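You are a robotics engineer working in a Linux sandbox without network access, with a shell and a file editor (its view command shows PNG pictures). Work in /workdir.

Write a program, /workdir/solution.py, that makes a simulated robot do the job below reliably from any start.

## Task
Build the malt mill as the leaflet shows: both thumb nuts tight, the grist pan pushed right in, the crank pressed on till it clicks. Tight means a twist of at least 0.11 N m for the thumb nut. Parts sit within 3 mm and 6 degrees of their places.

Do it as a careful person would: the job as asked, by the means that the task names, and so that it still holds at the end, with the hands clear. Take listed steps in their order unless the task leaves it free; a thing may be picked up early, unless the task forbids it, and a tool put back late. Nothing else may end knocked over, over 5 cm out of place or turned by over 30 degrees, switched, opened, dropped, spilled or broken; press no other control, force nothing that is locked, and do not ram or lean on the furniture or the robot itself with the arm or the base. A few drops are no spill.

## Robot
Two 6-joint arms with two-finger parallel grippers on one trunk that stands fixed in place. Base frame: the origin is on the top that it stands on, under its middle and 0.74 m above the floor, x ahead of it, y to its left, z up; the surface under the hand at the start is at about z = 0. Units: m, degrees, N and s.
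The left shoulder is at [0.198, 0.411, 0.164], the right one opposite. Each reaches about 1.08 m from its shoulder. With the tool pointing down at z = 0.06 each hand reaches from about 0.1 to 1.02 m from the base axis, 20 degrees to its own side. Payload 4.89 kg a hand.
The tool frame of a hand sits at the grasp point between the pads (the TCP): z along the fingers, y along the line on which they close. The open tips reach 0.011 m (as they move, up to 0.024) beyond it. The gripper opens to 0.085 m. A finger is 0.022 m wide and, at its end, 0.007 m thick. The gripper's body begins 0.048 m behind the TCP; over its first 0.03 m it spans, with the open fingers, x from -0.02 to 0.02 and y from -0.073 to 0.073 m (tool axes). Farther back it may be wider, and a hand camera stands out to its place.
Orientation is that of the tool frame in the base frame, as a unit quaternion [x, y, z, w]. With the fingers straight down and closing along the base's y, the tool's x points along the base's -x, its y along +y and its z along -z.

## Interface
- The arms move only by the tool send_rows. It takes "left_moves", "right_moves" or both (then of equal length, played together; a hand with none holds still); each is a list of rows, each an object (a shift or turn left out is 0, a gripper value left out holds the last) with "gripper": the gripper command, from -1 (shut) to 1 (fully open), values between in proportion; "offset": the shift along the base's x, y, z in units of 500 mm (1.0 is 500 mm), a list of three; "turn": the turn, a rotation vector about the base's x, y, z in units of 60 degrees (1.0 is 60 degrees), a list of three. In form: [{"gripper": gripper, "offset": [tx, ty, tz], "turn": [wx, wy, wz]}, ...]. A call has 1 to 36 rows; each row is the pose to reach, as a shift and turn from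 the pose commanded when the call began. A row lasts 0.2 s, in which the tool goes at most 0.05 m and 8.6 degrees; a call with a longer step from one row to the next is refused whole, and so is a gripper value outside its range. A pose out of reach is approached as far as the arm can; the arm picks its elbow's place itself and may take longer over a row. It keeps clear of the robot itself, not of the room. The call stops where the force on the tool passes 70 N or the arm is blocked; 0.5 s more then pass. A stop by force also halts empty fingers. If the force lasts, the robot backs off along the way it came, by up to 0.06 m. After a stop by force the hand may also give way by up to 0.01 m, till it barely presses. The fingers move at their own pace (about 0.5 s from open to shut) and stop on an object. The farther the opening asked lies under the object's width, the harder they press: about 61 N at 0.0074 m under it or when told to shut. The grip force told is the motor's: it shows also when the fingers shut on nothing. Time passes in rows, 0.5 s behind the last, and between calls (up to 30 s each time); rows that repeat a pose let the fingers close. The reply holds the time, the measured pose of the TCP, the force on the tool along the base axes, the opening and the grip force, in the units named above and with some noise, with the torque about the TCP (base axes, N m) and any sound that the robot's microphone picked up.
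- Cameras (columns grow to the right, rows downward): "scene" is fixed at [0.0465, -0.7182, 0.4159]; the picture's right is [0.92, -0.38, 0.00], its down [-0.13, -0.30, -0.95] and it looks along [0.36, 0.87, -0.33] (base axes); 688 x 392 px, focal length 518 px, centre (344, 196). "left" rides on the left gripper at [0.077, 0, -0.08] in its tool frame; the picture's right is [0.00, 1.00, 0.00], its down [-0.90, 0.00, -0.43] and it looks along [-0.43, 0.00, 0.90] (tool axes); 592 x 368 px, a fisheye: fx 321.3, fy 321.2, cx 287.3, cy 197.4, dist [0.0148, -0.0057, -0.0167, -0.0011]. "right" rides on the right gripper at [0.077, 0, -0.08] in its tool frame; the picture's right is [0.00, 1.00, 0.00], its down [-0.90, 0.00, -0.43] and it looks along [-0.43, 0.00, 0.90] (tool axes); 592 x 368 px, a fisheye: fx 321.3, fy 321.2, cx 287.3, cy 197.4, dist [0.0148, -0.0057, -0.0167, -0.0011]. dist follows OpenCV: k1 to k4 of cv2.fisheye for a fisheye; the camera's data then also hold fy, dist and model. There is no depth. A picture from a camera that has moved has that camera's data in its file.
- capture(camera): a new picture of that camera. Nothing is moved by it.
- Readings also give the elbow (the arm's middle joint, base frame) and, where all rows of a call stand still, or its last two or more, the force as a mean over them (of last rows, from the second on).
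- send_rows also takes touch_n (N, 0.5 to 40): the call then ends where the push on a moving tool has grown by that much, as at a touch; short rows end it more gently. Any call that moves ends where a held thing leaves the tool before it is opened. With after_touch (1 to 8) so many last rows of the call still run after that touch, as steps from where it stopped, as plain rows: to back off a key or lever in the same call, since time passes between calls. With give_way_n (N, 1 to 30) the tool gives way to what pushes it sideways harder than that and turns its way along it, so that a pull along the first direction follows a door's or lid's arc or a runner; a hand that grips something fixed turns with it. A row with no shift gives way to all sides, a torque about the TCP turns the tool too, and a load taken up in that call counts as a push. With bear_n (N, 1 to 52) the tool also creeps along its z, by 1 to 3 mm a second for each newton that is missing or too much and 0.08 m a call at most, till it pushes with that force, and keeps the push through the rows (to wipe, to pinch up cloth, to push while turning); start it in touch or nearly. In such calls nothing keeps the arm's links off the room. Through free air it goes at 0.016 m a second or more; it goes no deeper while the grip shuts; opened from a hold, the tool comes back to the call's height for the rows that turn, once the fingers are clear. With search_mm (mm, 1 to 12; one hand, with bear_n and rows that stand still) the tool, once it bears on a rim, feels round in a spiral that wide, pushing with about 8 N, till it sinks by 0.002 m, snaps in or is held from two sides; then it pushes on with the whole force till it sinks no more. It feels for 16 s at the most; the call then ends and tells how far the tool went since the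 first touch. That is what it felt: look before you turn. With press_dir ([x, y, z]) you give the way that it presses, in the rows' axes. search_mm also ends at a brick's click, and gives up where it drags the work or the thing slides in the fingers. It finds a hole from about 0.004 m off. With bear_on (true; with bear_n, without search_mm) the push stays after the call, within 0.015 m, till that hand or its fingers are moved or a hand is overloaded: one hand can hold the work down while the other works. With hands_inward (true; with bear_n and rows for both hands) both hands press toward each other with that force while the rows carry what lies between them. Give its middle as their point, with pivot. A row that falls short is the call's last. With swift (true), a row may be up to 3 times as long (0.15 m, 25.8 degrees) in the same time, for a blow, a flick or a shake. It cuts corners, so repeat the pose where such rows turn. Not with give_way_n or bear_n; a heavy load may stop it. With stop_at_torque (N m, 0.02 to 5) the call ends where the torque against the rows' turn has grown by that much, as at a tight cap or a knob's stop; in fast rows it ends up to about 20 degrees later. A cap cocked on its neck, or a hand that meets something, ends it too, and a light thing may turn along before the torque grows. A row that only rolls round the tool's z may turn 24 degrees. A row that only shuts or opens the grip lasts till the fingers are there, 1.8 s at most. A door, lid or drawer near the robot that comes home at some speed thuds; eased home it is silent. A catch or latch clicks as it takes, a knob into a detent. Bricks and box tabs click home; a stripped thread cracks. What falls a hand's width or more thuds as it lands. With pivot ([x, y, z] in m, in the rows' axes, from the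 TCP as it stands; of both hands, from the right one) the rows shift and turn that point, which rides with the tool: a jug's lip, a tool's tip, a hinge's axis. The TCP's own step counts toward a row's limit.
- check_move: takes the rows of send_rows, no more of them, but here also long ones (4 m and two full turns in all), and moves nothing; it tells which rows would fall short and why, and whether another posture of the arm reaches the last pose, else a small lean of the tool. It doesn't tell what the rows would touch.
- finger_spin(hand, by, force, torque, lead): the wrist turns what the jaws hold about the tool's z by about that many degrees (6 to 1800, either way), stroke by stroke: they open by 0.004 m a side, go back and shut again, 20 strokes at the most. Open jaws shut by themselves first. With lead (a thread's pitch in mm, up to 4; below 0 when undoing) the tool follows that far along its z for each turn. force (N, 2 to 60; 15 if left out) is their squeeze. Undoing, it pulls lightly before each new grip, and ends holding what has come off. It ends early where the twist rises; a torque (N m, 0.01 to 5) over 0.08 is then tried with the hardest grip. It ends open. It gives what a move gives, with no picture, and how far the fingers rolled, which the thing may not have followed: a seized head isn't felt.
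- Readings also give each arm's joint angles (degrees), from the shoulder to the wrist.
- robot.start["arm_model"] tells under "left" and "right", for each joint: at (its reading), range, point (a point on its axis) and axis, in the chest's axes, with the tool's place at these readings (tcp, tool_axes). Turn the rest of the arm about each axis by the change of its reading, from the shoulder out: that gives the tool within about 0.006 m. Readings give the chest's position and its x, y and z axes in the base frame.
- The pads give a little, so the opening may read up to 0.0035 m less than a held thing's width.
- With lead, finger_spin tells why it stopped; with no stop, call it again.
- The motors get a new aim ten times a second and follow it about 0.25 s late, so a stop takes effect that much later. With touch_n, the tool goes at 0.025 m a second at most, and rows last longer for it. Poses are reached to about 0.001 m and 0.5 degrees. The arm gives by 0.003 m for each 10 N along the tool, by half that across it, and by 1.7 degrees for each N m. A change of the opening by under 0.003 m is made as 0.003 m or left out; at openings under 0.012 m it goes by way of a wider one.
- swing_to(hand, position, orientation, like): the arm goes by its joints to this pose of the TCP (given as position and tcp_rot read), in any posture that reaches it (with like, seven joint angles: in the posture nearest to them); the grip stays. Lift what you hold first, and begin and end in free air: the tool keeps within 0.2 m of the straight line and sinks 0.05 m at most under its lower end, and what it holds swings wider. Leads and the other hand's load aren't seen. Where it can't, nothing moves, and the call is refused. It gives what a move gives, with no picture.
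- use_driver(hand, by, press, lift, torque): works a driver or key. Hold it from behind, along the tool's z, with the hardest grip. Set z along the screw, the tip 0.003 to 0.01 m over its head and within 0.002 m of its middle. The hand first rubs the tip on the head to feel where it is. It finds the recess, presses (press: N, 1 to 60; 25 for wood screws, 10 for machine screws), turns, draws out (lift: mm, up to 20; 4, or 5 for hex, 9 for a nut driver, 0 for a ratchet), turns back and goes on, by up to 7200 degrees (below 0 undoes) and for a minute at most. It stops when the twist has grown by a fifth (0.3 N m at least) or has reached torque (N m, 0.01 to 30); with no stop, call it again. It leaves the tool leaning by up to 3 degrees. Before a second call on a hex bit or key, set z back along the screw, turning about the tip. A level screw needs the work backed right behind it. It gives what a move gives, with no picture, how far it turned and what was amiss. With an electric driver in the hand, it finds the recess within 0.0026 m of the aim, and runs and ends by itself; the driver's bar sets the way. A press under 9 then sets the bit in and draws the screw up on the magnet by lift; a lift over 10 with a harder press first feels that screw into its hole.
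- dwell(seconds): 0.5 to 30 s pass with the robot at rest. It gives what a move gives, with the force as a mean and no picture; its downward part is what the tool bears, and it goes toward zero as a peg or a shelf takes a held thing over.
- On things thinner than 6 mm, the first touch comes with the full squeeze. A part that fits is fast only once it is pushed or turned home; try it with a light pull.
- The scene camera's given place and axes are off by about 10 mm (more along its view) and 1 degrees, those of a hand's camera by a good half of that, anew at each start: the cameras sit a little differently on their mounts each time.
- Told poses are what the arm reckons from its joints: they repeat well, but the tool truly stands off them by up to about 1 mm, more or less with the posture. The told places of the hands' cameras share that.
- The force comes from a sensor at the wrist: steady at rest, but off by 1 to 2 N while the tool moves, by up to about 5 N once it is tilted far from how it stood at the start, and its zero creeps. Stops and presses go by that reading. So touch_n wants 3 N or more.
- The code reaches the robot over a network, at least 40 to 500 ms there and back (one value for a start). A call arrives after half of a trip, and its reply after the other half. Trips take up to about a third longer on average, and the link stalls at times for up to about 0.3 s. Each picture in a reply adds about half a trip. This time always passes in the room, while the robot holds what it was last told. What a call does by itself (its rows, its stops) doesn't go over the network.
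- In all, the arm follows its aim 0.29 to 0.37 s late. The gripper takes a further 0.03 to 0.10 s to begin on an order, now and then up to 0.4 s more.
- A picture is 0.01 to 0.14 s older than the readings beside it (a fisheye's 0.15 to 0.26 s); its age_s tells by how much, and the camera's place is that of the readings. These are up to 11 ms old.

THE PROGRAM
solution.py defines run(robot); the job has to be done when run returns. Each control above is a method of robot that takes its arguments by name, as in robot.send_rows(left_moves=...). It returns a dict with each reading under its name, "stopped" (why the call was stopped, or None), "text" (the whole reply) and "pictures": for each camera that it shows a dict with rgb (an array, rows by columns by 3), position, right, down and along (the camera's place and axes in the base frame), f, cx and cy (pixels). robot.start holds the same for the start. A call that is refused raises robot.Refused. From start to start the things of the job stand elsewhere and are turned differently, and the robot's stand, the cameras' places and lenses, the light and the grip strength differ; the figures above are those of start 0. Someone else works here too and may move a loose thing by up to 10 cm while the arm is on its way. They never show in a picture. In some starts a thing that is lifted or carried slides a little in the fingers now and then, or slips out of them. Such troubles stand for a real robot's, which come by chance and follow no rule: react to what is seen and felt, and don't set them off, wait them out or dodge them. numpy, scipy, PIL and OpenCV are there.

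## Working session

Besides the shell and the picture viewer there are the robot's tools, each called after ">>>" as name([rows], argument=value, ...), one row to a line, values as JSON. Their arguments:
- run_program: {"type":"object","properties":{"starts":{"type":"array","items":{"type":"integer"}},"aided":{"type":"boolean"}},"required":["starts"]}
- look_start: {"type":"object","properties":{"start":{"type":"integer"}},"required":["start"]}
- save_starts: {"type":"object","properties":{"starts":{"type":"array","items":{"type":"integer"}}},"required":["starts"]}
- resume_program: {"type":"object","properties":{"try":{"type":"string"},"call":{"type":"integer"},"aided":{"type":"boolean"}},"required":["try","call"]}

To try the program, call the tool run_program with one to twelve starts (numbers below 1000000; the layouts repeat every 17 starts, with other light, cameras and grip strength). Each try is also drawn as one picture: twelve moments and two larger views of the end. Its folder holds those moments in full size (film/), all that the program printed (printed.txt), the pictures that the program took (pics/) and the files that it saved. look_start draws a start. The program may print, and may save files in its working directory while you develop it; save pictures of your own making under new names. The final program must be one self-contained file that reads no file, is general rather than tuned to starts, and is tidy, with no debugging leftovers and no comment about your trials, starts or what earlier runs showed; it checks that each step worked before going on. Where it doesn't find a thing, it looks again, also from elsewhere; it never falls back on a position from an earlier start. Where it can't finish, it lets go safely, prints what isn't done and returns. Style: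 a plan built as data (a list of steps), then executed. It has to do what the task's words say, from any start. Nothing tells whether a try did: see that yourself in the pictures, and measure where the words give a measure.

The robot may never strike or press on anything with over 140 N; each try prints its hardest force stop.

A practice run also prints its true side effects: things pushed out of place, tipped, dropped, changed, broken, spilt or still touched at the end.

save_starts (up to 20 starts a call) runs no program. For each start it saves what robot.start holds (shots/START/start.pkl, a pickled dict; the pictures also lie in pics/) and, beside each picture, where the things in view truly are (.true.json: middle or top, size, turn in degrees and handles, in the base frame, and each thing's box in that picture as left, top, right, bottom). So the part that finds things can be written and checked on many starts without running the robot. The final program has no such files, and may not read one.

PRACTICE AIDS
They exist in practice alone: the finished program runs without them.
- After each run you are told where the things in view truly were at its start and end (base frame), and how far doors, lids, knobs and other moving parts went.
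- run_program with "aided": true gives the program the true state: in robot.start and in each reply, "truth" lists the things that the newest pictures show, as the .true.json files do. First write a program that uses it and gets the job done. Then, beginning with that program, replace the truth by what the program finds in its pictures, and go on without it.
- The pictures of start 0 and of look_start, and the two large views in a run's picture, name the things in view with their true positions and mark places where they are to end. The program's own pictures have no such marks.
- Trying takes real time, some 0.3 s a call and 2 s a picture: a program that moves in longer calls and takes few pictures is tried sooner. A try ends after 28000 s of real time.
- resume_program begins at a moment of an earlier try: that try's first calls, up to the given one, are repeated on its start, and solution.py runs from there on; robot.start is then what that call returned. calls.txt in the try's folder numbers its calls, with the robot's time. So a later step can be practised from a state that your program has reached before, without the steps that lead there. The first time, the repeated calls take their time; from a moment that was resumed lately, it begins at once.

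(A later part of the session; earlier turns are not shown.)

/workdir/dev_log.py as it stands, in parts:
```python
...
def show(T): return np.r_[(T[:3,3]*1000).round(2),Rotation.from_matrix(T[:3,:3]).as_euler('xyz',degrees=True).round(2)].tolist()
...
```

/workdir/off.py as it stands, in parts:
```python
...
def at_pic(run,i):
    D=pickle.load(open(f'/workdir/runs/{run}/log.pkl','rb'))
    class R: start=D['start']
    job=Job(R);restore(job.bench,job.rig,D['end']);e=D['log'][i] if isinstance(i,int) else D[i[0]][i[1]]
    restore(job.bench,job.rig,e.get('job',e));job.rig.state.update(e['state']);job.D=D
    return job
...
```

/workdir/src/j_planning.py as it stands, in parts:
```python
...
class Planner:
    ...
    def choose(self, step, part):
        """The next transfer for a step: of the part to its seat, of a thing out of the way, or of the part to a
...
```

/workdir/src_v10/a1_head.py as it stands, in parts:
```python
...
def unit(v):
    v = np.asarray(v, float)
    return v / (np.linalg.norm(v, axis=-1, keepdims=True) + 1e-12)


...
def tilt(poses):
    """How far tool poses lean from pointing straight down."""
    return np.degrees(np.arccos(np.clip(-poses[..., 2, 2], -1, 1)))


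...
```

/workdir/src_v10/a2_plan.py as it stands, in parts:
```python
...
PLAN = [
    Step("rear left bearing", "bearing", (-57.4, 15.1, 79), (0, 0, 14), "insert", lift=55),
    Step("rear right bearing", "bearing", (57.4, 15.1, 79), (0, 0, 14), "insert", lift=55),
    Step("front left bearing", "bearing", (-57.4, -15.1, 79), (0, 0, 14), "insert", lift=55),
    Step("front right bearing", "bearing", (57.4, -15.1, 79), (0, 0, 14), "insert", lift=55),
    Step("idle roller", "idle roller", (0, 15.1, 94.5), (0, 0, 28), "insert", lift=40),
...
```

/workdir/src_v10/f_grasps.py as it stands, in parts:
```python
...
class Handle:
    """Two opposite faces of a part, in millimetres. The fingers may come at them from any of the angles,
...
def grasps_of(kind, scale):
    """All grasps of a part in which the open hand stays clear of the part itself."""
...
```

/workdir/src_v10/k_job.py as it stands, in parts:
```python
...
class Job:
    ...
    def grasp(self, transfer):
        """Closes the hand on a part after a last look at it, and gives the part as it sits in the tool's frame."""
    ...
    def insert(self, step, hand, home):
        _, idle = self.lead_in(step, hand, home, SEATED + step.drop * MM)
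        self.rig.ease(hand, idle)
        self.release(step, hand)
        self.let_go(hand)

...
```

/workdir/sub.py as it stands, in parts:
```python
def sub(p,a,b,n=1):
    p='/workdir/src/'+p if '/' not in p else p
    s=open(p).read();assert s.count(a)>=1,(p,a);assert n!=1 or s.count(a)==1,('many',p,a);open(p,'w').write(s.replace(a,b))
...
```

```bash
cd /workdir && cat src/k_job.py
```

```text
# ---------------------------------------------------------------- the job

TRIES = 24
SEATED = 2.5 * MM
NUT_SNUG, NUT_TIGHT, NUT_PITCH = 0.06, 0.16, 1.0


class Job:
    def __init__(self, robot):
        self.bench = Bench()
        self.rig = Rig(robot, self.bench)
        self.lookout, self.planner = Lookout(self.rig), Planner(self.rig, self.bench)
        self.likeness = None  # the held part in the tool frame, as it best fitted the first view of it there
        self.slack = None  # of a nut that isn't tight yet: the hand, its pose there in the mill's frame, and the most turns to go

    def persist(self, name, attempt):
        """Repeats an attempt till it says that it is done; tells whether it came to that."""
        self.planner.failed, self.lookout.doubted, setback, tries = [], set(), None, 0
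        while (tries := tries + 1) <= TRIES:
            try:
                note("==", name, checkpoint(self, name, setback))
                if setback:
                    self.recover(setback)
                    setback = None
                if attempt():
                    return True
            except Setback as trouble:
                print(f"{name}: {trouble}")
                note("SETBACK", trouble)
                setback, tries = trouble, tries + trouble.gravity
        return False

    def recover(self, setback):
        """Gets the hands clear and empty, and finds again what was lost."""
        for hand in HANDS:
            if self.rig.held[hand]:
                self.put_down_anywhere(hand)
            self.get_clear(hand)
        if isinstance(setback, Doubt) and setback.part is self.bench.frame:
            self.lookout.find_frame()
        elif isinstance(setback, Doubt):
            self.lookout.inspect(setback.part)
        elif isinstance(setback, Lost):
            self.lookout.look_for(setback.kind, setback.place)

    def get_clear(self, hand):
        """Draws a hand that stands close to something straight back or up, whichever leaves more room."""
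        rig, here = self.rig, self.rig.tool(hand)
        if rig.clearance(hand, rig.joints(hand))[0] < 0.01:
            ways = [straight(here, pose) for pose in (here @ RETREAT, shift(0, 0, LIFT) @ here)]
            rig.line(hand, max(ways, key=lambda way: rig.clearance(hand, rig.arms[hand].solve(way)).sum())[-1], touch_n=10)

    def stand_clear(self):
        self.recover(None)
        return all([self.rig.park(hand) for hand in HANDS])

    def let_all_go(self):
        """Lowers what the hands still hold till it rests on something, and leaves it there."""
        for hand in filter(self.rig.held.get, HANDS):
            self.rig.feel(hand, self.lookout.on_table(self.rig.tool(hand)), 3)
            self.leave(hand)
        return True

    # -------- what an attempt does

    def survey(self):
        self.lookout.survey()
        return True

    def place_frame(self):
        frame, transfer = self.bench.frame, self.planner.frame_move()
        if transfer and transfer.part is not frame:
            self.lookout.inspect(transfer.part)
            transfer = self.planner.frame_move()
        if transfer:
            self.move(transfer)
        return transfer is None

    def advance(self, step):
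        """Makes the next transfer that a step needs; tells whether the step is done."""
        if not step.lift and not any(map(self.bench.on_frame, self.bench.loose)) and step.name not in self.bench.mounted:
            self.advance(PLAN[PLAN.index(step) - 1])
        elif step.name not in self.bench.mounted:
            self.move(self.next_transfer(step))
        if step.name not in self.bench.mounted:
            return False
        if self.slack:
            self.tighten(step)
        self.check(step)
        return True

    def next_transfer(self, step):
        bench, planner = self.bench, self.planner
        parts = [part for part in bench.loose if part.kind == step.kind]
        if not parts:
            raise Missing(f"no {step.kind} is in sight", step.kind, bench.frame.middle)
        if len(parts) > 1:
            parts.sort(key=lambda part: -1 if bench.on_frame(part) else getattr(planner.direct(step, part), "cost", np.inf))
        self.lookout.inspect(parts[0])
        transfer = planner.choose(step, parts[0])
        if transfer.part is not parts[0]:
            self.lookout.inspect(transfer.part)
            transfer = planner.choose(step, parts[0])
        return transfer

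    def move(self, transfer):
        step, hand = transfer.step, transfer.hand
        note("transfer", transfer.part.kind, hand, step and step.name, transfer.cost, "tilt", tilt(transfer.source @ transfer.grasp.tool), tilt(transfer.target @ transfer.grasp.tool), "DRAG" * transfer.dragged)
        try:
            if transfer.part is self.bench.frame:
                self.slide_frame(transfer)
            elif transfer.dragged:
                (self.push_home if step else self.drag_out)(transfer)
            elif step:
                self.take(transfer, min(LIFT, step.lift * MM))
                self.mount(transfer)
            else:
                self.take(transfer, LIFT)
                self.put_down(hand, transfer.target)
        except Slip as slip:
            self.rig.held[hand] = None
            raise Lost(str(slip), transfer.part.kind, self.rig.tool(hand)[:3, 3])
        except Setback:
            self.planner.failed.append((hand, (transfer.target if self.rig.held[hand] else transfer.source) @ transfer.grasp.tool))
            if self.rig.held[hand] and step and not step.lift:
                self.leave(hand)
            raise

    # -------- taking and putting down

    def come_down(self, hand, pose, gap=None):
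        """Brings the hand to a low pose, after a look from above whether all around is as it was."""
        rig = self.rig
        rig.make_way(hand, [pose])
        rise = rig.rise(pose, load=rig.held[hand])
        if rise < 0.01:
            return rig.reach(hand, pose, gap)
        above = [shift(aside + rise * Z) @ pose for aside in (0 * X, *0.03 * COMPASS)]
        room = np.minimum(0.015, rig.clearance(hand, rig.arms[hand].solve(above), gap, rig.held[hand]))
        with suppress(NoWay):
            rig.reach(hand, above[room.argmax()], gap)
            self.lookout.review([rig.capture(hand)])
        return rig.reach(hand, pose, gap, touch_n=9)

    def grasp(self, transfer):
        """Closes the hand on a part after a last look at it, and gives the part as it sits in the tool's frame."""
        rig, hand, part, grasp = self.rig, transfer.hand, transfer.part, transfer.grasp
        others, seen = self.bench.things(part), part.at(transfer.source)
        goal = seen.pose @ grasp.tool
        rig.make_way(hand, [goal, goal @ BACK_OFF, transfer.target @ grasp.tool])
        self.come_down(hand, goal @ BACK_OFF, opening(grasp.width))
        view = rig.capture(hand)
        self.lookout.review([view])
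        seen = fit(seen, [view], flat_play(seen, 3, 0 if part.kind == "thumb nut" and seen.pose[2, 2] > 0.9 else 3), others)
        note("seen", show(inv(transfer.source) @ seen.pose), support(seen, [view], others), fill(seen, [view]))
        if support(seen, [view], others) < 0.7 * least_support(part.kind):
            raise Setback(f"the {part.kind} doesn't lie as it did")
        goal = seen.pose @ grasp.tool
        rig.follow(hand, [*straight(rig.tool(hand), goal @ RETREAT), *straight(goal @ RETREAT, goal, 0.005)], touch_n=7)
        rig.grip(hand, 0)
        if abs(rig.gap(hand) - grasp.width) > min(3.5 * MM, 0.7 * grasp.width):
            rig.grip(hand, opening(grasp.width))
            rig.line(hand, rig.tool(hand) @ BACK_OFF)
            raise Setback(f"the fingers didn't close on the {part.kind} as they should")
        view = rig.capture(hand)
        seen = refine(seen, [view], flat_play(seen, 1, 2), others)
        note("held", show(grasp.tool @ inv(view.tool) @ seen.pose), support(seen, [view], others), "gap", rig.gap(hand) * 1e3, grasp.width * 1e3)
        likeness = fit_in_fingers(seen, view) if support(seen, [view], others) > 0.5 * least_support(part.kind) else seen
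        self.likeness = seen.at(inv(view.tool) @ likeness.pose)
        return seen.at(inv(view.tool) @ seen.pose)

    def take(self, transfer, lift):
        rig, hand = self.rig, transfer.hand
        rig.held[hand] = self.grasp(transfer)
        self.bench.loose.remove(transfer.part)
        try:
            if lift:
                rig.follow(hand, self.planner.way_up(hand, lift), touch_n=13)
        except Stuck:
            self.leave(hand, opening(transfer.grasp.width))
            raise

    def let_go(self, hand, gap=None):
        rig = self.rig
        rig.held[hand] = None
        rig.grip(hand, gap or letting_go(rig.gap(hand)))
        rig.line(hand, rig.tool(hand) @ RETREAT, step=0.008)

    def leave(self, hand, gap=None):
        """Lets a part go where it is, to be taken again later."""
        held = self.rig.held[hand]
        self.bench.loose.append(held.at(self.rig.tool(hand) @ held.pose))
        self.let_go(hand, gap)

    def release(self, step, hand):
        """Enters the part in the hand as mounted."""
        self.bench.mounted[step.name], self.rig.held[hand] = at_seat(step, self.bench.frame.scale), None

    def put_down(self, hand, target):
        rig, held = self.rig, self.rig.held[hand]
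        self.come_down(hand, shift(0, 0, LIFT) @ target @ inv(held.pose))
        self.watch_load(hand, rig.capture(hand))
        goal, idle = target @ inv(held.pose), rig.force(hand)
        rig.line(hand, shift(0, 0, 0.012) @ goal, touch_n=9)
        rig.feel(hand, shift(0, 0, -0.003) @ goal, 3)
        rig.ease(hand, idle)
        held.pose = inv(rig.tool(hand)) @ target
        self.leave(hand, opening(rig.gap(hand)))

    def put_down_anywhere(self, hand):
        rig, held = self.rig, self.rig.held[hand]
        target = self.planner.resting_place(hand, held)
        try:
            self.put_down(hand, target)
        except Slip:
            rig.held[hand] = None
        except Setback:
            self.planner.failed.append((hand, target @ inv(held.pose)))
            raise

    def drag_out(self, transfer):
        """Pinches a part and draws it out of a tight spot; how it lies after that has to be seen."""
        rig, hand, part, grasp = self.rig, transfer.hand, transfer.part, transfer.grasp
        rig.make_way(hand, [transfer.source @ grasp.tool, transfer.target @ grasp.tool])
        self.come_down(hand, transfer.source @ grasp.tool @ BACK_OFF, grasp.width)
        rig.line(hand, transfer.source @ grasp.tool, step=0.005, touch_n=7)
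        try:
            rig.grip(hand, 0)
            rig.line(hand, transfer.target @ grasp.tool, step=0.005, touch_n=13)
        finally:
            self.let_go(hand, opening(grasp.width))
        self.bench.loose.remove(part)
        self.lookout.look_for(part.kind, part.at(transfer.target).middle)

    def slide_frame(self, transfer):
        """Drags the frame over the table; the hand bears only a part of its weight."""
        rig, hand, frame = self.rig, transfer.hand, self.bench.frame
        held = self.grasp(transfer)
        try:
            rig.send(hand, [shift(0, 0, SKIM) @ rig.tool(hand)])
            goal = transfer.target @ inv(held.pose)
            goal[2, 3] = rig.tool(hand)[2, 3]
            rig.line(hand, goal, step=0.005, touch_n=40)
        finally:
            frame.pose = self.lookout.on_table(rig.tool(hand) @ held.pose @ inv(transfer.source) @ frame.pose)
            rig.grip(hand, opening(transfer.grasp.width))
            rig.line(hand, rig.tool(hand) @ BACK_OFF)
            self.lookout.find_frame()

    def watch_load(self, hand, view):
        """Follows a part that has slid in the fingers."""
        held, before = self.rig.held[hand], self.likeness.at(view.tool @ self.likeness.pose)
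        still, slid = refine(before, [view], play(view.tool, (0.2, 0.2, 0.2), (0.3, 0.3, 0.3))), fit_in_fingers(before, view)
        change = inv(view.tool) @ slid.pose @ inv(self.likeness.pose)
        note("load", show(change), support(still, [view]), support(slid, [view]), "SLID" * int(support(slid, [view]) > 1.55 * support(still, [view])))
        if support(slid, [view]) > 1.55 * support(still, [view]):
            held.pose, self.likeness.pose = change @ held.pose, change @ self.likeness.pose

    # -------- mounting

    def mount(self, transfer):
        """Brings the held part to its entry, and lets the step's action put it home."""
        rig, bench, step, hand = self.rig, self.bench, transfer.step, transfer.hand
        turned = at_seat(step, bench.frame.scale).pose
        turned[:3, :3] = bench.frame.pose[:3, :3].T @ transfer.target[:3, :3]

        def home():
            """The tool's pose with the part in its seat, after a new look at the part and the frame."""
            view = rig.capture(hand)
            self.watch_load(hand, view)
            self.lookout.track_frame([view], rig.loads())
            return bench.frame.pose @ turned @ inv(rig.held[hand].pose)

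        entry = shift(self.planner.entry(step))
        if step.lift:
            self.come_down(hand, shift(0, 0, step.lift * MM) @ entry @ bench.frame.pose @ turned @ inv(rig.held[hand].pose))
            rig.line(hand, shift(0, 0, 0.006) @ entry @ home(), step=0.008, touch_n=9)
        getattr(self, step.action)(step, hand, home)

    def short_of(self, hand, goal, direction):
        note("off", (self.bench.frame.pose[:3, :3].T @ (self.rig.tool(hand) - goal)[:3, 3] * 1e3).round(2))
        return (goal - self.rig.tool(hand))[:3, 3] @ direction

    def lead_in(self, step, hand, home, enough, push=10):
        """Feels the part in from its entry till it is short of its seat by no more than enough; gives the goal
        and the idle force. Where it stands on a rim, the hand searches for the hole, or backs off and looks again."""
        rig = self.rig
        for _ in range(3):
            goal, entry = home(), self.planner.entry(step)
            rig.line(hand, shift(entry) @ goal, touch_n=9)
            idle, inward = rig.force(hand), -unit(entry)
            rig.feel(hand, shift(0.004 * inward) @ goal, 5)
            if self.short_of(hand, goal, inward) > enough:
                rig.press(hand, inward, push, search_mm=3)
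            if self.short_of(hand, goal, inward) <= enough:
                return goal, idle
            rig.ease(hand, idle)
            rig.line(hand, shift(entry - 0.006 * inward) @ goal, step=0.005)
        raise Setback("it doesn't go in")

    def insert(self, step, hand, home):
        _, idle = self.lead_in(step, hand, home, SEATED + step.drop * MM)
        self.rig.ease(hand, idle)
        self.release(step, hand)
        self.let_go(hand)

    def screw(self, step, hand, home):
        """Gives the nut a quarter turn under a light push, till it withstands a light pull; then lets it go."""
        rig = self.rig
        for attempt in range(4):
            goal, idle = self.lead_in(step, hand, home, 9 * MM, 6)
            if attempt:
                rig.press(hand, -Z, 6, search_mm=2)
                rig.ease(hand, idle)
            quarter = [rig.tool(hand) @ turn(Z, angle) for angle in (0, 0, *range(0, 91, 15))]
            rig.send(hand, quarter, bear_n=5, press_dir=list(-Z))
            started = rig.tool(hand)
            rig.send(hand, [shift(0, 0, 0.004) @ started])
            if rig.tool(hand)[2, 3] < started[2, 3] + 0.8 * MM:
                turns = int(self.short_of(hand, goal, -Z) / MM / NUT_PITCH) + 4
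                self.slack = hand, inv(self.bench.frame.pose) @ started @ turn(Z, -90), turns
                self.release(step, hand)
                rig.grip(hand, rig.gap(hand) + 0.009)
                return
            rig.line(hand, shift(0, 0, 0.01) @ started)
            rig.line(hand, shift(0, 0, 0.01) @ started @ turn(Z, -90))
        raise Setback("the nut doesn't take the thread")

    def tighten(self, step):
        """Spins the slack nut down till it is snug, and twists it tight."""
        rig, bench, (hand, around, turns) = self.rig, self.bench, self.slack
        if apart(rig.tool(hand), bench.frame.pose @ around)[0] > 0.01:
            self.come_down(hand, bench.frame.pose @ around @ BACK_OFF, 0.036)
            self.lookout.track_frame([rig.capture(hand)])
            around = around @ shift(0, 0, 0.002)
        rig.line(hand, bench.frame.pose @ around, step=0.005)
        rig.line(hand, bench.frame.pose @ around)
        spin = partial(rig.call, "finger_spin", hand=hand, by=360, force=15, torque=NUT_SNUG, lead=NUT_PITCH)
        tight = any(spin()["stopped"] and self.twist(hand) for _ in range(turns))
        self.slack = None
        if not tight:
            raise Lost("the nut doesn't come tight", step.kind, bench.placed(bench.mounted.pop(step.name)).middle)
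        rig.line(hand, rig.tool(hand) @ RETREAT, step=0.008)

    def twist(self, hand):
        """Turns a nut on in small steps, by 45 degrees at the most; tells whether the twist has come to a tight one."""
        rig, twists = self.rig, [0.0, 0.0]
        idle = np.mean([rig.call("dwell", seconds=0.5)[f"{hand}_ft_torque"][2] for _ in range(4)])
        rig.grip(hand, 0)
        while len(twists) < 17 and np.mean(twists[-3:]) < NUT_TIGHT:
            twists.append(rig.send(hand, [rig.tool(hand) @ turn(Z, 3)] * 2)[f"{hand}_ft_torque"][2] - idle)
        note("twists", idle, twists[2:], rig.heard)
        rig.grip(hand, rig.gap(hand) + 0.009)
        return np.mean(twists[-3:]) >= NUT_TIGHT

    def press(self, step, hand, home):
        """Presses the crank on till it clicks, while the other hand backs the frame."""
        rig, helper = self.rig, other(hand)
        inward, goal = -unit(self.planner.entry(step)), home()
        cost, backstop = self.planner.backstop(hand, goal)
        if not np.isfinite(cost):
            raise Setback("the other hand can't back the frame")
        rig.reach(helper, backstop, 0.0)
        try:
            rig.feel(helper, shift(-0.026 * inward) @ backstop, 4)
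            rig.heard = ""
            goal, idle = self.lead_in(step, hand, home, 8 * MM, 8)
            for force in (8, 14, 20, 27, 35, 43, 52):
                if "snap" not in rig.heard and "click" not in rig.heard:
                    rig.press(hand, inward, force)
            note("pressed", force, self.short_of(hand, goal, inward) * 1e3, rig.heard)
            rig.ease(hand, idle)
            if "snap" not in rig.heard and "click" not in rig.heard:
                rig.line(hand, shift(self.planner.entry(step) - 0.006 * inward) @ goal, step=0.005)
                raise Setback("the crank didn't click")
        finally:
            rig.line(helper, backstop)
        self.release(step, hand)
        self.let_go(hand, 0.02)
        rig.call("dwell", seconds=4)

    def slide(self, step, hand, home):
        """Slides the pan in just above the frame's base, as far as it goes, and sets it down."""
        rig, goal, entry = self.rig, home(), self.planner.entry(step)
        inward, raised = self.bench.frame.pose[:3, 1], shift(0, 0, entry[2])
        rig.line(hand, shift(entry) @ goal)
        idle = rig.force(hand)
        for force in (4, 8):
            rig.feel(hand, shift(0.007 * step.final * inward) @ raised @ goal, force)
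            short = self.short_of(hand, goal, inward)
            if short < SEATED:
                break
        if short > 2 * SEATED and step.lift:
            rig.line(hand, shift(entry) @ goal, step=0.008)
            raise Setback("the pan doesn't go in")
        rig.ease(hand, idle)
        rig.feel(hand, shift(0, 0, -2 * entry[2]) @ rig.tool(hand), 3)
        rig.ease(hand, idle)
        if short > 2 * SEATED:
            raise Setback("the pan doesn't go right in")
        self.release(step, hand)
        self.let_go(hand)

    def push_home(self, transfer):
        """Pushes the pan on with the shut fingers, till it meets its stop."""
        rig, hand, tool = self.rig, transfer.hand, transfer.grasp.tool
        self.come_down(hand, transfer.source @ tool, 0.0)
        rig.feel(hand, transfer.target @ shift(0.02 * Y) @ tool, 6)
        self.bench.loose.remove(transfer.part)
        self.release(transfer.step, hand)
        rig.line(hand, transfer.source @ tool)

    def check(self, step):
        """Looks whether the part sits in its place, from more sides if that is in doubt. One that doesn't is left
        to be taken again, unless it was felt to come fast."""
        bench, lookout, seated = self.bench, self.lookout, self.bench.mounted[step.name]
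        views = [self.rig.capture(min(HANDS, key=lambda hand: apart(self.rig.tool(hand), bench.placed(seated).pose)[0]))]
        for more in ((), (0.2, 0.2)):
            views += lookout.look_round(bench.placed(seated).middle, more, 35, subjects=[bench.frame])
            lookout.track_frame(views)
            seen, share = lookout.seated(bench.placed(seated), views)
            astray = np.linalg.norm(seen.middle - bench.placed(seated).middle) > SEATED
            if share > least_support(step.kind) and not astray:
                break
        note("checked", "ASTRAY" * int(astray), "WEAK" * int(share < least_support(step.kind)))
        missing = share < 0.6 * least_support(step.kind)
        if step.fast or step.final and not (astray or missing):
            return
        del bench.mounted[step.name]
        if missing:
            raise Lost(f"the {step.kind} isn't in its place", step.kind, seen.middle)
        bench.loose.append(seen)
        if step.final:
            raise Setback(f"the {step.kind} sits off its place")


def run(robot):
    job = Job(robot)
    tasks = [("finding the parts", job.survey), ("making room round the frame", job.place_frame)]
    tasks += [(step.name, partial(job.advance, step)) for step in PLAN]
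    undone = list(itertools.dropwhile(lambda task: job.persist(*task), tasks))
    if not job.persist("standing clear", job.stand_clear):
        job.persist("letting go", job.let_all_go)
        undone.append(("standing clear", None))
    print("Not done: " + ", ".join(name for name, _ in undone) if undone else "The malt mill is built.")
```

```bash
cd /workdir && cat off.py plan_study.py dev_drop.py verdict.py
```

```text
# offline helpers: exec the sources, load logs, draw overlays
import sys,pickle,time,glob,json
for f in sorted(glob.glob('/workdir/src/*.py')): exec(compile(open(f).read(),f,'exec'))
exec(open('/workdir/dev_log.py').read())
sys.path.insert(0,'/workdir')
from tools import wr,tile
def load(path,which=None):
    if not path.endswith('.pkl'): path=f'/workdir/runs/{path}/log.pkl'
    D=pickle.load(open(path,'rb'))
    class R: start=D['start']
    bench=Bench();rig=Rig(R,bench);V=[]
    for i,e in enumerate(D['log']):
        if which is not None and i not in which: V.append(None);continue
        pic=dict(e['pic'])
        if 'png' in pic: pic['rgb']=cv2.imdecode(np.frombuffer(pic['png'],np.uint8),1)
        if 'job' in e: restore(bench,rig,e['job'])
        rig.state.update(e['state']);rig.call=lambda c,**k:dict(pictures={e['cam']:pic})
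        v=rig.capture(e['cam']);v.tag=e['tag'];v.hand=e['cam'];v.e=e;v.read=rig.tool(e['cam']);V.append(v)
    if 'end' in D: restore(bench,rig,D['end'])
    for h,m in D.get('mounts',{}).items(): rig.mounts[h].error=m
    return D,rig,V
def all_truth(D,upto=None):
    T={}
    for tr in [D['start'].get('truth') or []]+[e['truth'] or [] for e in D['log'][:upto]]:
        for t in tr:
            T[(t['name'],tuple(np.round(np.array(t['centre'][:2])/.004)))]=t
    return list(T.values())
def overlay(view,bodies,z=3,pad=12,reach=1.5,raw=False,others=()):
    E=[Outline(b,view,[o for o in bodies if o is not b]+list(others)) for b in bodies]
    px=np.vstack([e.pixels for e in E])
    if not len(px): return np.zeros((10,10,3),np.uint8)
    lo=np.maximum(px.min(0)-pad,0).astype(int); hi=(px.max(0)+pad).astype(int)
    im=view.image[lo[1]:hi[1],lo[0]:hi[0]]
    if z>20: z=z/max(im.shape[:2])
    im=cv2.resize(im,None,fx=z,fy=z,interpolation=cv2.INTER_CUBIC); im=(255*(np.clip(im,0,255)/255)**.75).astype(np.uint8)
    if raw: return im
    for e in E:
        o,c=e.nearest(reach)
        for p,oo,cc in zip(e.pixels,o,c):
            q=((p-lo+.5)*z-.5)*16
            cv2.circle(im,(int(q[0]),int(q[1])),14,(0,255,0) if cc>.3 and abs(oo)<.7 else (0,80,255),-1,cv2.LINE_AA,4)
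    return im
body_of=_body
def at_pic(run,i):
    D=pickle.load(open(f'/workdir/runs/{run}/log.pkl','rb'))
    class R: start=D['start']
    job=Job(R);restore(job.bench,job.rig,D['end']);e=D['log'][i] if isinstance(i,int) else D[i[0]][i[1]]
    restore(job.bench,job.rig,e.get('job',e));job.rig.state.update(e['state']);job.D=D
    return job
def put(rig,hand,q):
    T=rig.arms[hand].tool(q)[0];rig.state[hand+'_joint angles']=np.insert(np.ravel(q),2,0);rig.state[hand+'_position']=T[:3,3];rig.state[hand+'_tcp_rot']=Rotation.from_matrix(T[:3,:3]).as_quat()
def why(rig,hand,q,gap=None,load=None):
    q=np.atleast_2d(q)
    if np.isnan(q).any(): return 'NaN'
    c,r=rig.arm_spheres(hand,q,loaded_hand(rig.gap(hand) if gap is None else gap,load));c,r=c[0,SHOULDER:],r[SHOULDER:]
    o={'self':(rig.off_itself(hand,q,load)[0],0),'table':((c[:,2]-r-rig.bench.table).min(),0),'wall':((rig.bench.off_wall(c)-r).min(),0)}
    for k,b in enumerate(rig.bench.things()+rig.plates): g=b.clearance(c,r);o[f'{b.kind}{k}']=(g.min(),g.argmin()+SHOULDER)
    return f'q{q[0].round().astype(int).tolist()} '+' '.join(f'{k}:{v[0]*1e3:.0f}@{v[1]}' for k,v in o.items() if v[0]<.025)
exec(open('/workdir/off.py').read())
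def bench_of(i,S):
    B=truth_bodies(json.load(open(f'/workdir/layouts/{i}.json')));bench=Bench(unseen=0.)
    bench.frame=[b for b in B if b.kind=='frame'][0];bench.table=bench.frame.pose[2,3];L=[b for b in B if b.kind=='leaflet'];bench.fixtures=L+[MAST]
    bench.wall=(X,L[0].pose[0,3]+.24);bench.loose=[b for b in B if b.kind not in('leaflet','frame')]
    R=[b for b in bench.loose if 'roller' in b.kind];bench.fixtures.append(Body(CRADLE,shift((R[1].pose[:3,3]-R[0].pose[:3,3])/2)@R[0].pose,bench.frame.scale,'cradle'))
    g=GRID;bench.area=(g[...,0]<bench.wall[1])&(g[...,0]>-.1)&(abs(g[...,1])<.75)
    return bench
if __name__=='__main__':
  for i in map(int,sys.argv[1:]):
    S=pickle.load(open(f'/workdir/shots/{i}/start.pkl','rb'))
    class R: start=S
    bench=bench_of(i,S);rig=Rig(R,bench);P=Planner(rig,bench);t=time.time()
    s0=P.strain(bench.frame);mv=P.frame_move();out=[f'{i}: strain {s0:.1f}']
    while mv and mv.part.kind!='frame': out.append(f'({mv.part.kind} aside)');mv.part.pose=mv.target;mv=P.frame_move()
    if mv:
        new=mv.target@inv(mv.source)@bench.frame.pose;d=between(bench.frame.pose,new);bench.frame.pose=new;out.append(f'MOVE {(d[:2]*1e3).round()} {np.degrees(d[5]):.0f} c{mv.cost:.1f} -> {P.strain(bench.frame):.1f}')
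    out.append(f'[{time.time()-t:.0f}s]')
    for step in PLAN:
        for n in range(5):
            parts=[b for b in bench.loose if b.kind==step.kind]
            if not parts: out.append('none');break
            opts=[P.direct(step,p) for p in parts] if len(parts)>1 else [None]
            part=parts[int(np.argmin([o.cost if o else 99 for o in opts]))]
            try: tr=P.choose(step,part)
            except Setback as e: out.append('FAIL '+step.kind);bench.mounted[step.name]=at_seat(step,bench.frame.scale);break
            if tr.step:
                out.append(f'{tr.hand[0]}{tr.cost:.1f}')
                if step.final: bench.loose.remove(part);bench.mounted[step.name]=at_seat(step,bench.frame.scale)
                else: part.pose=tr.target
                break
            out.append(f'({tr.part.kind} aside {tr.hand[0]}{tr.cost:.1f})');tr.part.pose=tr.target
    print(' '.join(out),f'[{time.time()-t:.0f}s]',flush=True)
# drops parts on purpose on their way to the seat, and lets the job recover them (nothing is mounted)
ARMED=[0];_travel,_follow=Rig.travel,Rig.follow
def _trav(self,hand,goal,gap=None,**o):
    if ARMED[0]==1 and self.held[hand]: ARMED[0]=2
    try: _travel(self,hand,goal,gap,**o)
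    finally: ARMED[0]=min(ARMED[0],1)
def _foll(self,hand,poses,gap=None,**o):
    if ARMED[0]!=2: return _follow(self,hand,poses,gap,**o)
    ARMED[0]=0;poses=list(poses);k=int(RNG.uniform(*WHERE)*len(poses));a=max(0,k-8)
    if a: _follow(self,hand,poses[:a])
    tw=[between(self.tool(hand),p) for p in (poses+poses[-1:]*3)[a:k+3]]
    self.call('send_rows',**{hand+'_moves':[dict(offset=(t[:3]/.5).tolist(),turn=(np.degrees(t[3:])/60).tolist(),**(gripper_row(self.gap(hand)+.025) if a+i>=k else {})) for i,t in enumerate(tw)]})
    note('DROPPED',self.held[hand].kind,f'{k}/{len(poses)}','in frame',(apply(inv(self.bench.frame.pose),self.loads()[0].middle)*1e3).round(),'pic',len(LOG))
    raise Slip('dropped on purpose')
Rig.travel,Rig.follow=_trav,_foll
WHERE=(.1,1.);LIMIT=3600
P={'bearing':.25,'idle roller':.4,'drive roller':.4,'keeper bar':.5,'thumb nut':.5,'crank':.9,'hopper':.9,'pan':.9}
RNG=np.random.default_rng(int(time.time()*1e6)%10**9);SEEN=set();_move=Job.move
def _mv(self,tr):
    if time.time()-T0>LIMIT: raise Missing('time','pan',np.zeros(3))
    ARMED[0]=int(bool(tr.step and tr.step.lift and tr.step.name not in SEEN and RNG.uniform()<P[tr.step.kind]))
    if tr.step: SEEN.add(tr.step.name)
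    try: _move(self,tr)
    finally: ARMED[0]=0
Job.move=_mv
_run0=_run
def _run(robot):
    import io,contextlib,collections
    with contextlib.redirect_stdout(io.StringIO()) as f: _run0(robot)
    L=f.getvalue().splitlines()
    print('drops:',[l.split(':')[0][:16] for l in L if 'on purpose' in l],dict(collections.Counter(l for l in L if 'on purpose' not in l)))
# verdict.py RUN... : last truth of each part in the mill's frame, against its seat
import sys,pickle,numpy as np,glob,re
SEATS={'bronze bearing':[(sx*57.4,sy*15.1,95.7) for sx in(1,-1) for sy in(1,-1)],'idle roller':[(0,15.1,94.5)],'drive roller':[(13,-15.1,94.5)],
'keeper bar':[(57.4,0,111.4),(-57.4,0,111.4)],'thumb nut':[(57.4,0,129.6),(-57.4,0,129.6)],'mill crank':[(114.8,-15.1,61.6)],'malt hopper':[(0,0,133.2)],'grist pan':[(0,-10.2,38.2)]}
for run in sorted(sum([glob.glob(f'/workdir/runs/{a}*') for a in sys.argv[1:]],[])):
    try: D=pickle.load(open(run+'/log.pkl','rb'))
    except Exception as e: print(run,e);continue
    res={}
    for e in D['log']:
        T=e['truth'] or [];F=[t for t in T if t['name']=='mill frame']
        if not F: continue
        F=F[0];s=F['size'][0]/.1553;a=np.radians(F['yaw']);R=np.array([[np.cos(a),-np.sin(a),0],[np.sin(a),np.cos(a),0],[0,0,1]]);o=np.r_[F['centre'][:2],F['foot_top_z'][0]]
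        for t in T:
            if t['name'] in SEATS:
                p=(np.array(t['centre'])-o)@R*1e3;S=np.array(SEATS[t['name']])*s;k=np.linalg.norm(S-p,axis=1).argmin()
                if np.linalg.norm(S[k]-p)<(14 if 'bear' in t['name'] else 70): res[t['name'],k]=((p-S[k]).round(1),round((t['yaw']-F['yaw']+45)%90-45) if 'nut' not in t['name'] else 0,t['tilt'])
    bad=[f"{n.split()[-1]}{k}{v[0].tolist()}y{v[1]}t{v[2]}" for (n,k),v in res.items() if np.linalg.norm(v[0])>2.2 or abs(v[1])>3 or 2<v[2]%90<88 or 'pan' in n or 'crank' in n]
    print(run.split('/')[-1],len(res),'of 13',*bad)
```

```bash
cd /workdir && cat sub.py && cat > e_.py <<'EOF'
from sub import sub, cut
sub('f_grasps', '''-unit([0, 52.5, 69.9]), 3)],''', '''-unit([0, 52.5, 69.9]), 3),
               *(Handle((side * 28, 33.9, 12), Y, 2.7, (8,), (0, -30, 30, -45, 45, -60, 60, -90, 90), Z, 2, False)
                 for side in (1, -1))],''')
EOF
head -20 sub.py >/dev/null; cat dev_run.py; sed -n 1,200p dev_log.py
```

```text
def sub(p,a,b,n=1):
    p='/workdir/src/'+p if '/' not in p else p
    s=open(p).read();assert s.count(a)>=1,(p,a);assert n!=1 or s.count(a)==1,('many',p,a);open(p,'w').write(s.replace(a,b))
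def cut(file,a,b,new):
    s=open('/workdir/src/'+file).read();i=s.index(a);j=s.index(b,i);open('/workdir/src/'+file,'w').write(s[:i]+new+s[j:])
_run,_init,_persist=run,Job.__init__,Job.persist
RESUME=None;UNTIL=None
def _new(self,robot):
    global RESUME
    if robot.start['t']<1: RESUME=None
    if RESUME:
        D=pickle.load(open(f'/workdir/runs/{RESUME[0]}/log.pkl','rb'));st=dict(D['start']);st.update({k:v for k,v in robot.start.items() if k!='pictures'});robot.start=st
    _init(self,robot);_wrap(self);JOBS.append(self)
    if RESUME:
        c=D['check'][RESUME[1]];restore(self.bench,self.rig,c);self.skip=c['name'];self.pending=c['setback'];NCALL[0]=c['call'];self.rig.call('dwell',seconds=.5)
def _pers(self,name,attempt):
    if getattr(self,'skip',name)!=name: return True
    self.__dict__.pop('skip',None);p=self.__dict__.pop('pending',None)
    if name==UNTIL: return False
    if p:
        todo=[Lost(*p[1:]) if p[0]=='Lost' else Setback(p[1])]
        def again():
            if todo: raise todo.pop()
            return attempt()
        return _persist(self,name,again)
    return _persist(self,name,attempt)
Job.__init__,Job.persist=_new,_pers
def run(robot):
    try: _run(robot)
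    except Exception: print(traceback.format_exc()[-1500:])
    _save(robot)


import pickle, time, traceback, warnings
warnings.filterwarnings('ignore','Gimbal')
LOG=[];TRACE=[];CHECK=[];T0=time.time();NCALL=[0]
def show(T): return np.r_[(T[:3,3]*1000).round(2),Rotation.from_matrix(T[:3,:3]).as_euler('xyz',degrees=True).round(2)].tolist()
KNOWN=('position','tcp_rot','contact_force','ft_torque','finger_gap','gripper_force','joint angles','elbow','mean force','chest','joints allow','arm_model','pictures','truth','stops so far','taken','head pan','since the first touch')
def _fmt(x):
    if isinstance(x,(float,np.floating,np.ndarray)): return str(np.round(x,3).tolist())
    if isinstance(x,(list,tuple)): return '['+','.join(_fmt(y) for y in x)+']'
    return str(x)
def note(*a): TRACE.append('   # '+' '.join(map(_fmt,a)))
def _plain(b): return None if b is None else (b.kind,b.pose.copy(),b.scale)
def _body(p): return None if p is None else MAST if p[0]=='mast' else Body(CRADLE if p[0]=='cradle' else SHAPES[p[0]],p[1].copy(),p[2],p[0])
def dump(job):
    b=job.bench
    return dict(table=b.table,unseen=b.unseen,wall=b.wall,area=None if b.area is None else (np.packbits(b.area),b.area.shape),frame=_plain(b.frame),mounted={k:_plain(v) for k,v in b.mounted.items()},loose=[_plain(x) for x in b.loose],fixtures=[_plain(x) for x in b.fixtures],held={h:_plain(x) for h,x in job.rig.held.items()},mounts={h:(m.told.copy(),m.error.copy(),dict(m.backdrops)) for h,m in job.rig.mounts.items()},clarity={h:m.clarity for h,m in job.rig.mounts.items()})
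def restore(bench,rig,c):
    bench.table,bench.unseen,bench.wall=c['table'],c['unseen'],c['wall'] if isinstance(c['wall'],tuple) else (X,c['wall'])
    if c['area']: bench.area=np.unpackbits(c['area'][0])[:np.prod(c['area'][1])].reshape(c['area'][1])>0
    bench.frame=_body(c['frame']);bench.mounted={k:_body(v) for k,v in c['mounted'].items()};bench.loose=list(map(_body,c['loose']));bench.fixtures=list(map(_body,c['fixtures']))
    for h,(t,e,bd) in c['mounts'].items(): m=rig.mounts[h];m.told,m.error,m.backdrops=t.copy(),e.copy(),dict(bd);rig.held[h]=_body(c['held'][h]);m.clarity=c.get('clarity',{}).get(h,1.)
def checkpoint(job,name,setback=None):
    CHECK.append(dict(dump(job),state={k:v for k,v in job.rig.state.items() if k not in('pictures','truth','text','arm_model')},failed=list(job.planner.failed),name=name,call=NCALL[0],setback=setback and (type(setback).__name__,str(setback),getattr(setback,'kind',None),getattr(setback,'place',None))));TAG[0]=name
    return f'cp{len(CHECK)-1} call {NCALL[0]} real {time.time()-T0:.0f}'
def _wrap(job):
    rig=job.rig;inner=rig.call
    def call(control,**a):
        try: rep=inner(control,**a)
        except Slip: rep={k:v for k,v in rig.state.items() if 'stopped in' not in k and 'out of reach' not in k};TRACE.append('SLIP');record(control,a,rep);raise
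        record(control,a,rep);return rep
    def record(control,a,rep):
        NCALL[0]+=1;n=NCALL[0]
        if control=='capture':
            pic=dict(rep['pictures'][a['camera']]);pic['png']=cv2.imencode('.png',pic.pop('rgb'))[1].tobytes()
            LOG.append(dict(cam=a['camera'],pic=pic,tag=TAG[0],state={k:v for k,v in rig.state.items() if k not in('pictures','truth','text','arm_model')},truth=rep.get('truth'),job=dict(dump(job),area=None)))
            TRACE.append(f"{n} capture {a['camera']} [{len(LOG)-1}]")
        else:
            hs=[h for h in HANDS if h+'_moves' in a or a.get('hand')==h] or HANDS
            o={k:(len(v) if k.endswith('moves') else np.round(v,3).tolist() if isinstance(v,(list,float)) else v) for k,v in a.items()}
            x={k:v for k,v in rep.items() if not any(w in k for w in KNOWN) and k not in('t','text','stopped')}
            TRACE.append(f"{n} t{rep['t']} {control if control!='send_rows' else ''} {o} "+' '.join(f"{(np.array(rep[h+'_position'])*1e3).round(1).tolist()} F{rep[h+'_contact_force']} gap{rep[h+'_finger_gap']*1e3:.1f} g{rep[h+'_gripper_force']}" for h in hs)+(f" STOP {rep['stopped'][:110]}" if rep['stopped'] and not x else '')+(f' {x}' if x else ''))
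    rig.call=call
TAG=[''];JOBS=[]
def _save(robot):
    pickle.dump(dict(start={k:v for k,v in robot.start.items()},log=LOG,check=CHECK,end=dump(JOBS[0])),open('log.pkl','wb'))
    open('trace.txt','w').write('\n'.join(TRACE)+'\n');print('real %.0f'%(time.time()-T0))
def truth_bodies(truth,s=None):
    out=[]
    if s is None: s=[t for t in truth if t['name']=='mill frame'][0]['size'][0]/.1553
    for t in truth:
        n=t['name'];c=np.array(t['centre']);y=t['yaw'];foot=t['foot_top_z'][0]
        k={'mill frame':'frame','bronze bearing':'bearing','malt hopper':'hopper','grist pan':'pan','mill crank':'crank'}.get(n,n)
        if k not in SHAPES: continue
        T=shift(c[0],c[1],foot)@turn(Z,y);sc=s
        if k=='pan':T=T@shift(0,.0108*s,0)
        if 'roller' in k:T=shift(c)@turn(Z,y-90)@shift(-.013*s*(k[0]=='d'),0,0)
        if k=='crank':T=shift(c)@turn(Z,y-90)@shift(-.0366*s,-.033*s,0)@turn(X,90)
        if k=='leaflet':sc=t['size'][0]/.430;T=T@shift(0,-.0996*sc,0)
        out.append(Body(SHAPES[k],T,sc,k))
    return out
```

```bash
cd /workdir && sed -i "s/'f_grasps'/'f_grasps.py'/" e_.py && python3 e_.py && cat > /tmp/t.py <<'EOF'
import sys; sys.path.insert(0,'/workdir'); from off import *
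job=at_pic('043_start46',('check',4))
h=[b for b in job.bench.loose if b.kind=='hopper'][0]
print(show(h.pose), len(grasps_of('hopper',h.scale)))
for k in range(4):
    t=time.time()
    tr=job.planner.choose(PLAN[11],h)
    print(tr.hand,tr.part.kind,tr.cost,tr.dragged,tr.step and tr.step.name,show(tr.target),'grasp',show(tr.grasp.tool),tilt(tr.source@tr.grasp.tool),tilt(tr.target@tr.grasp.tool),time.time()-t)
    if tr.step: break
    tr.part.pose=tr.target
EOF
python3 /tmp/t.py
```

```text
[493.97, 123.29, 39.51, 14.63, 90.0, 0.0] 52
right hopper 14.23994155807025 False None [546.0, 118.52, 39.51, -90.0, 90.0, 0.0] grasp [-43.55, 32.96, 11.67, -0.0, 90.0, 0.0] 1.4787793334710982e-06 0.0 1.4875752925872803
right hopper 11.690654892709105 False hopper [394.75, -26.18, 76.3, 0.0, 0.0, 95.95] grasp [-9.22, 60.45, 98.71, -135.57, 30.93, -153.26] 50.000000000000995 52.22806441434305 0.9266922473907471
```

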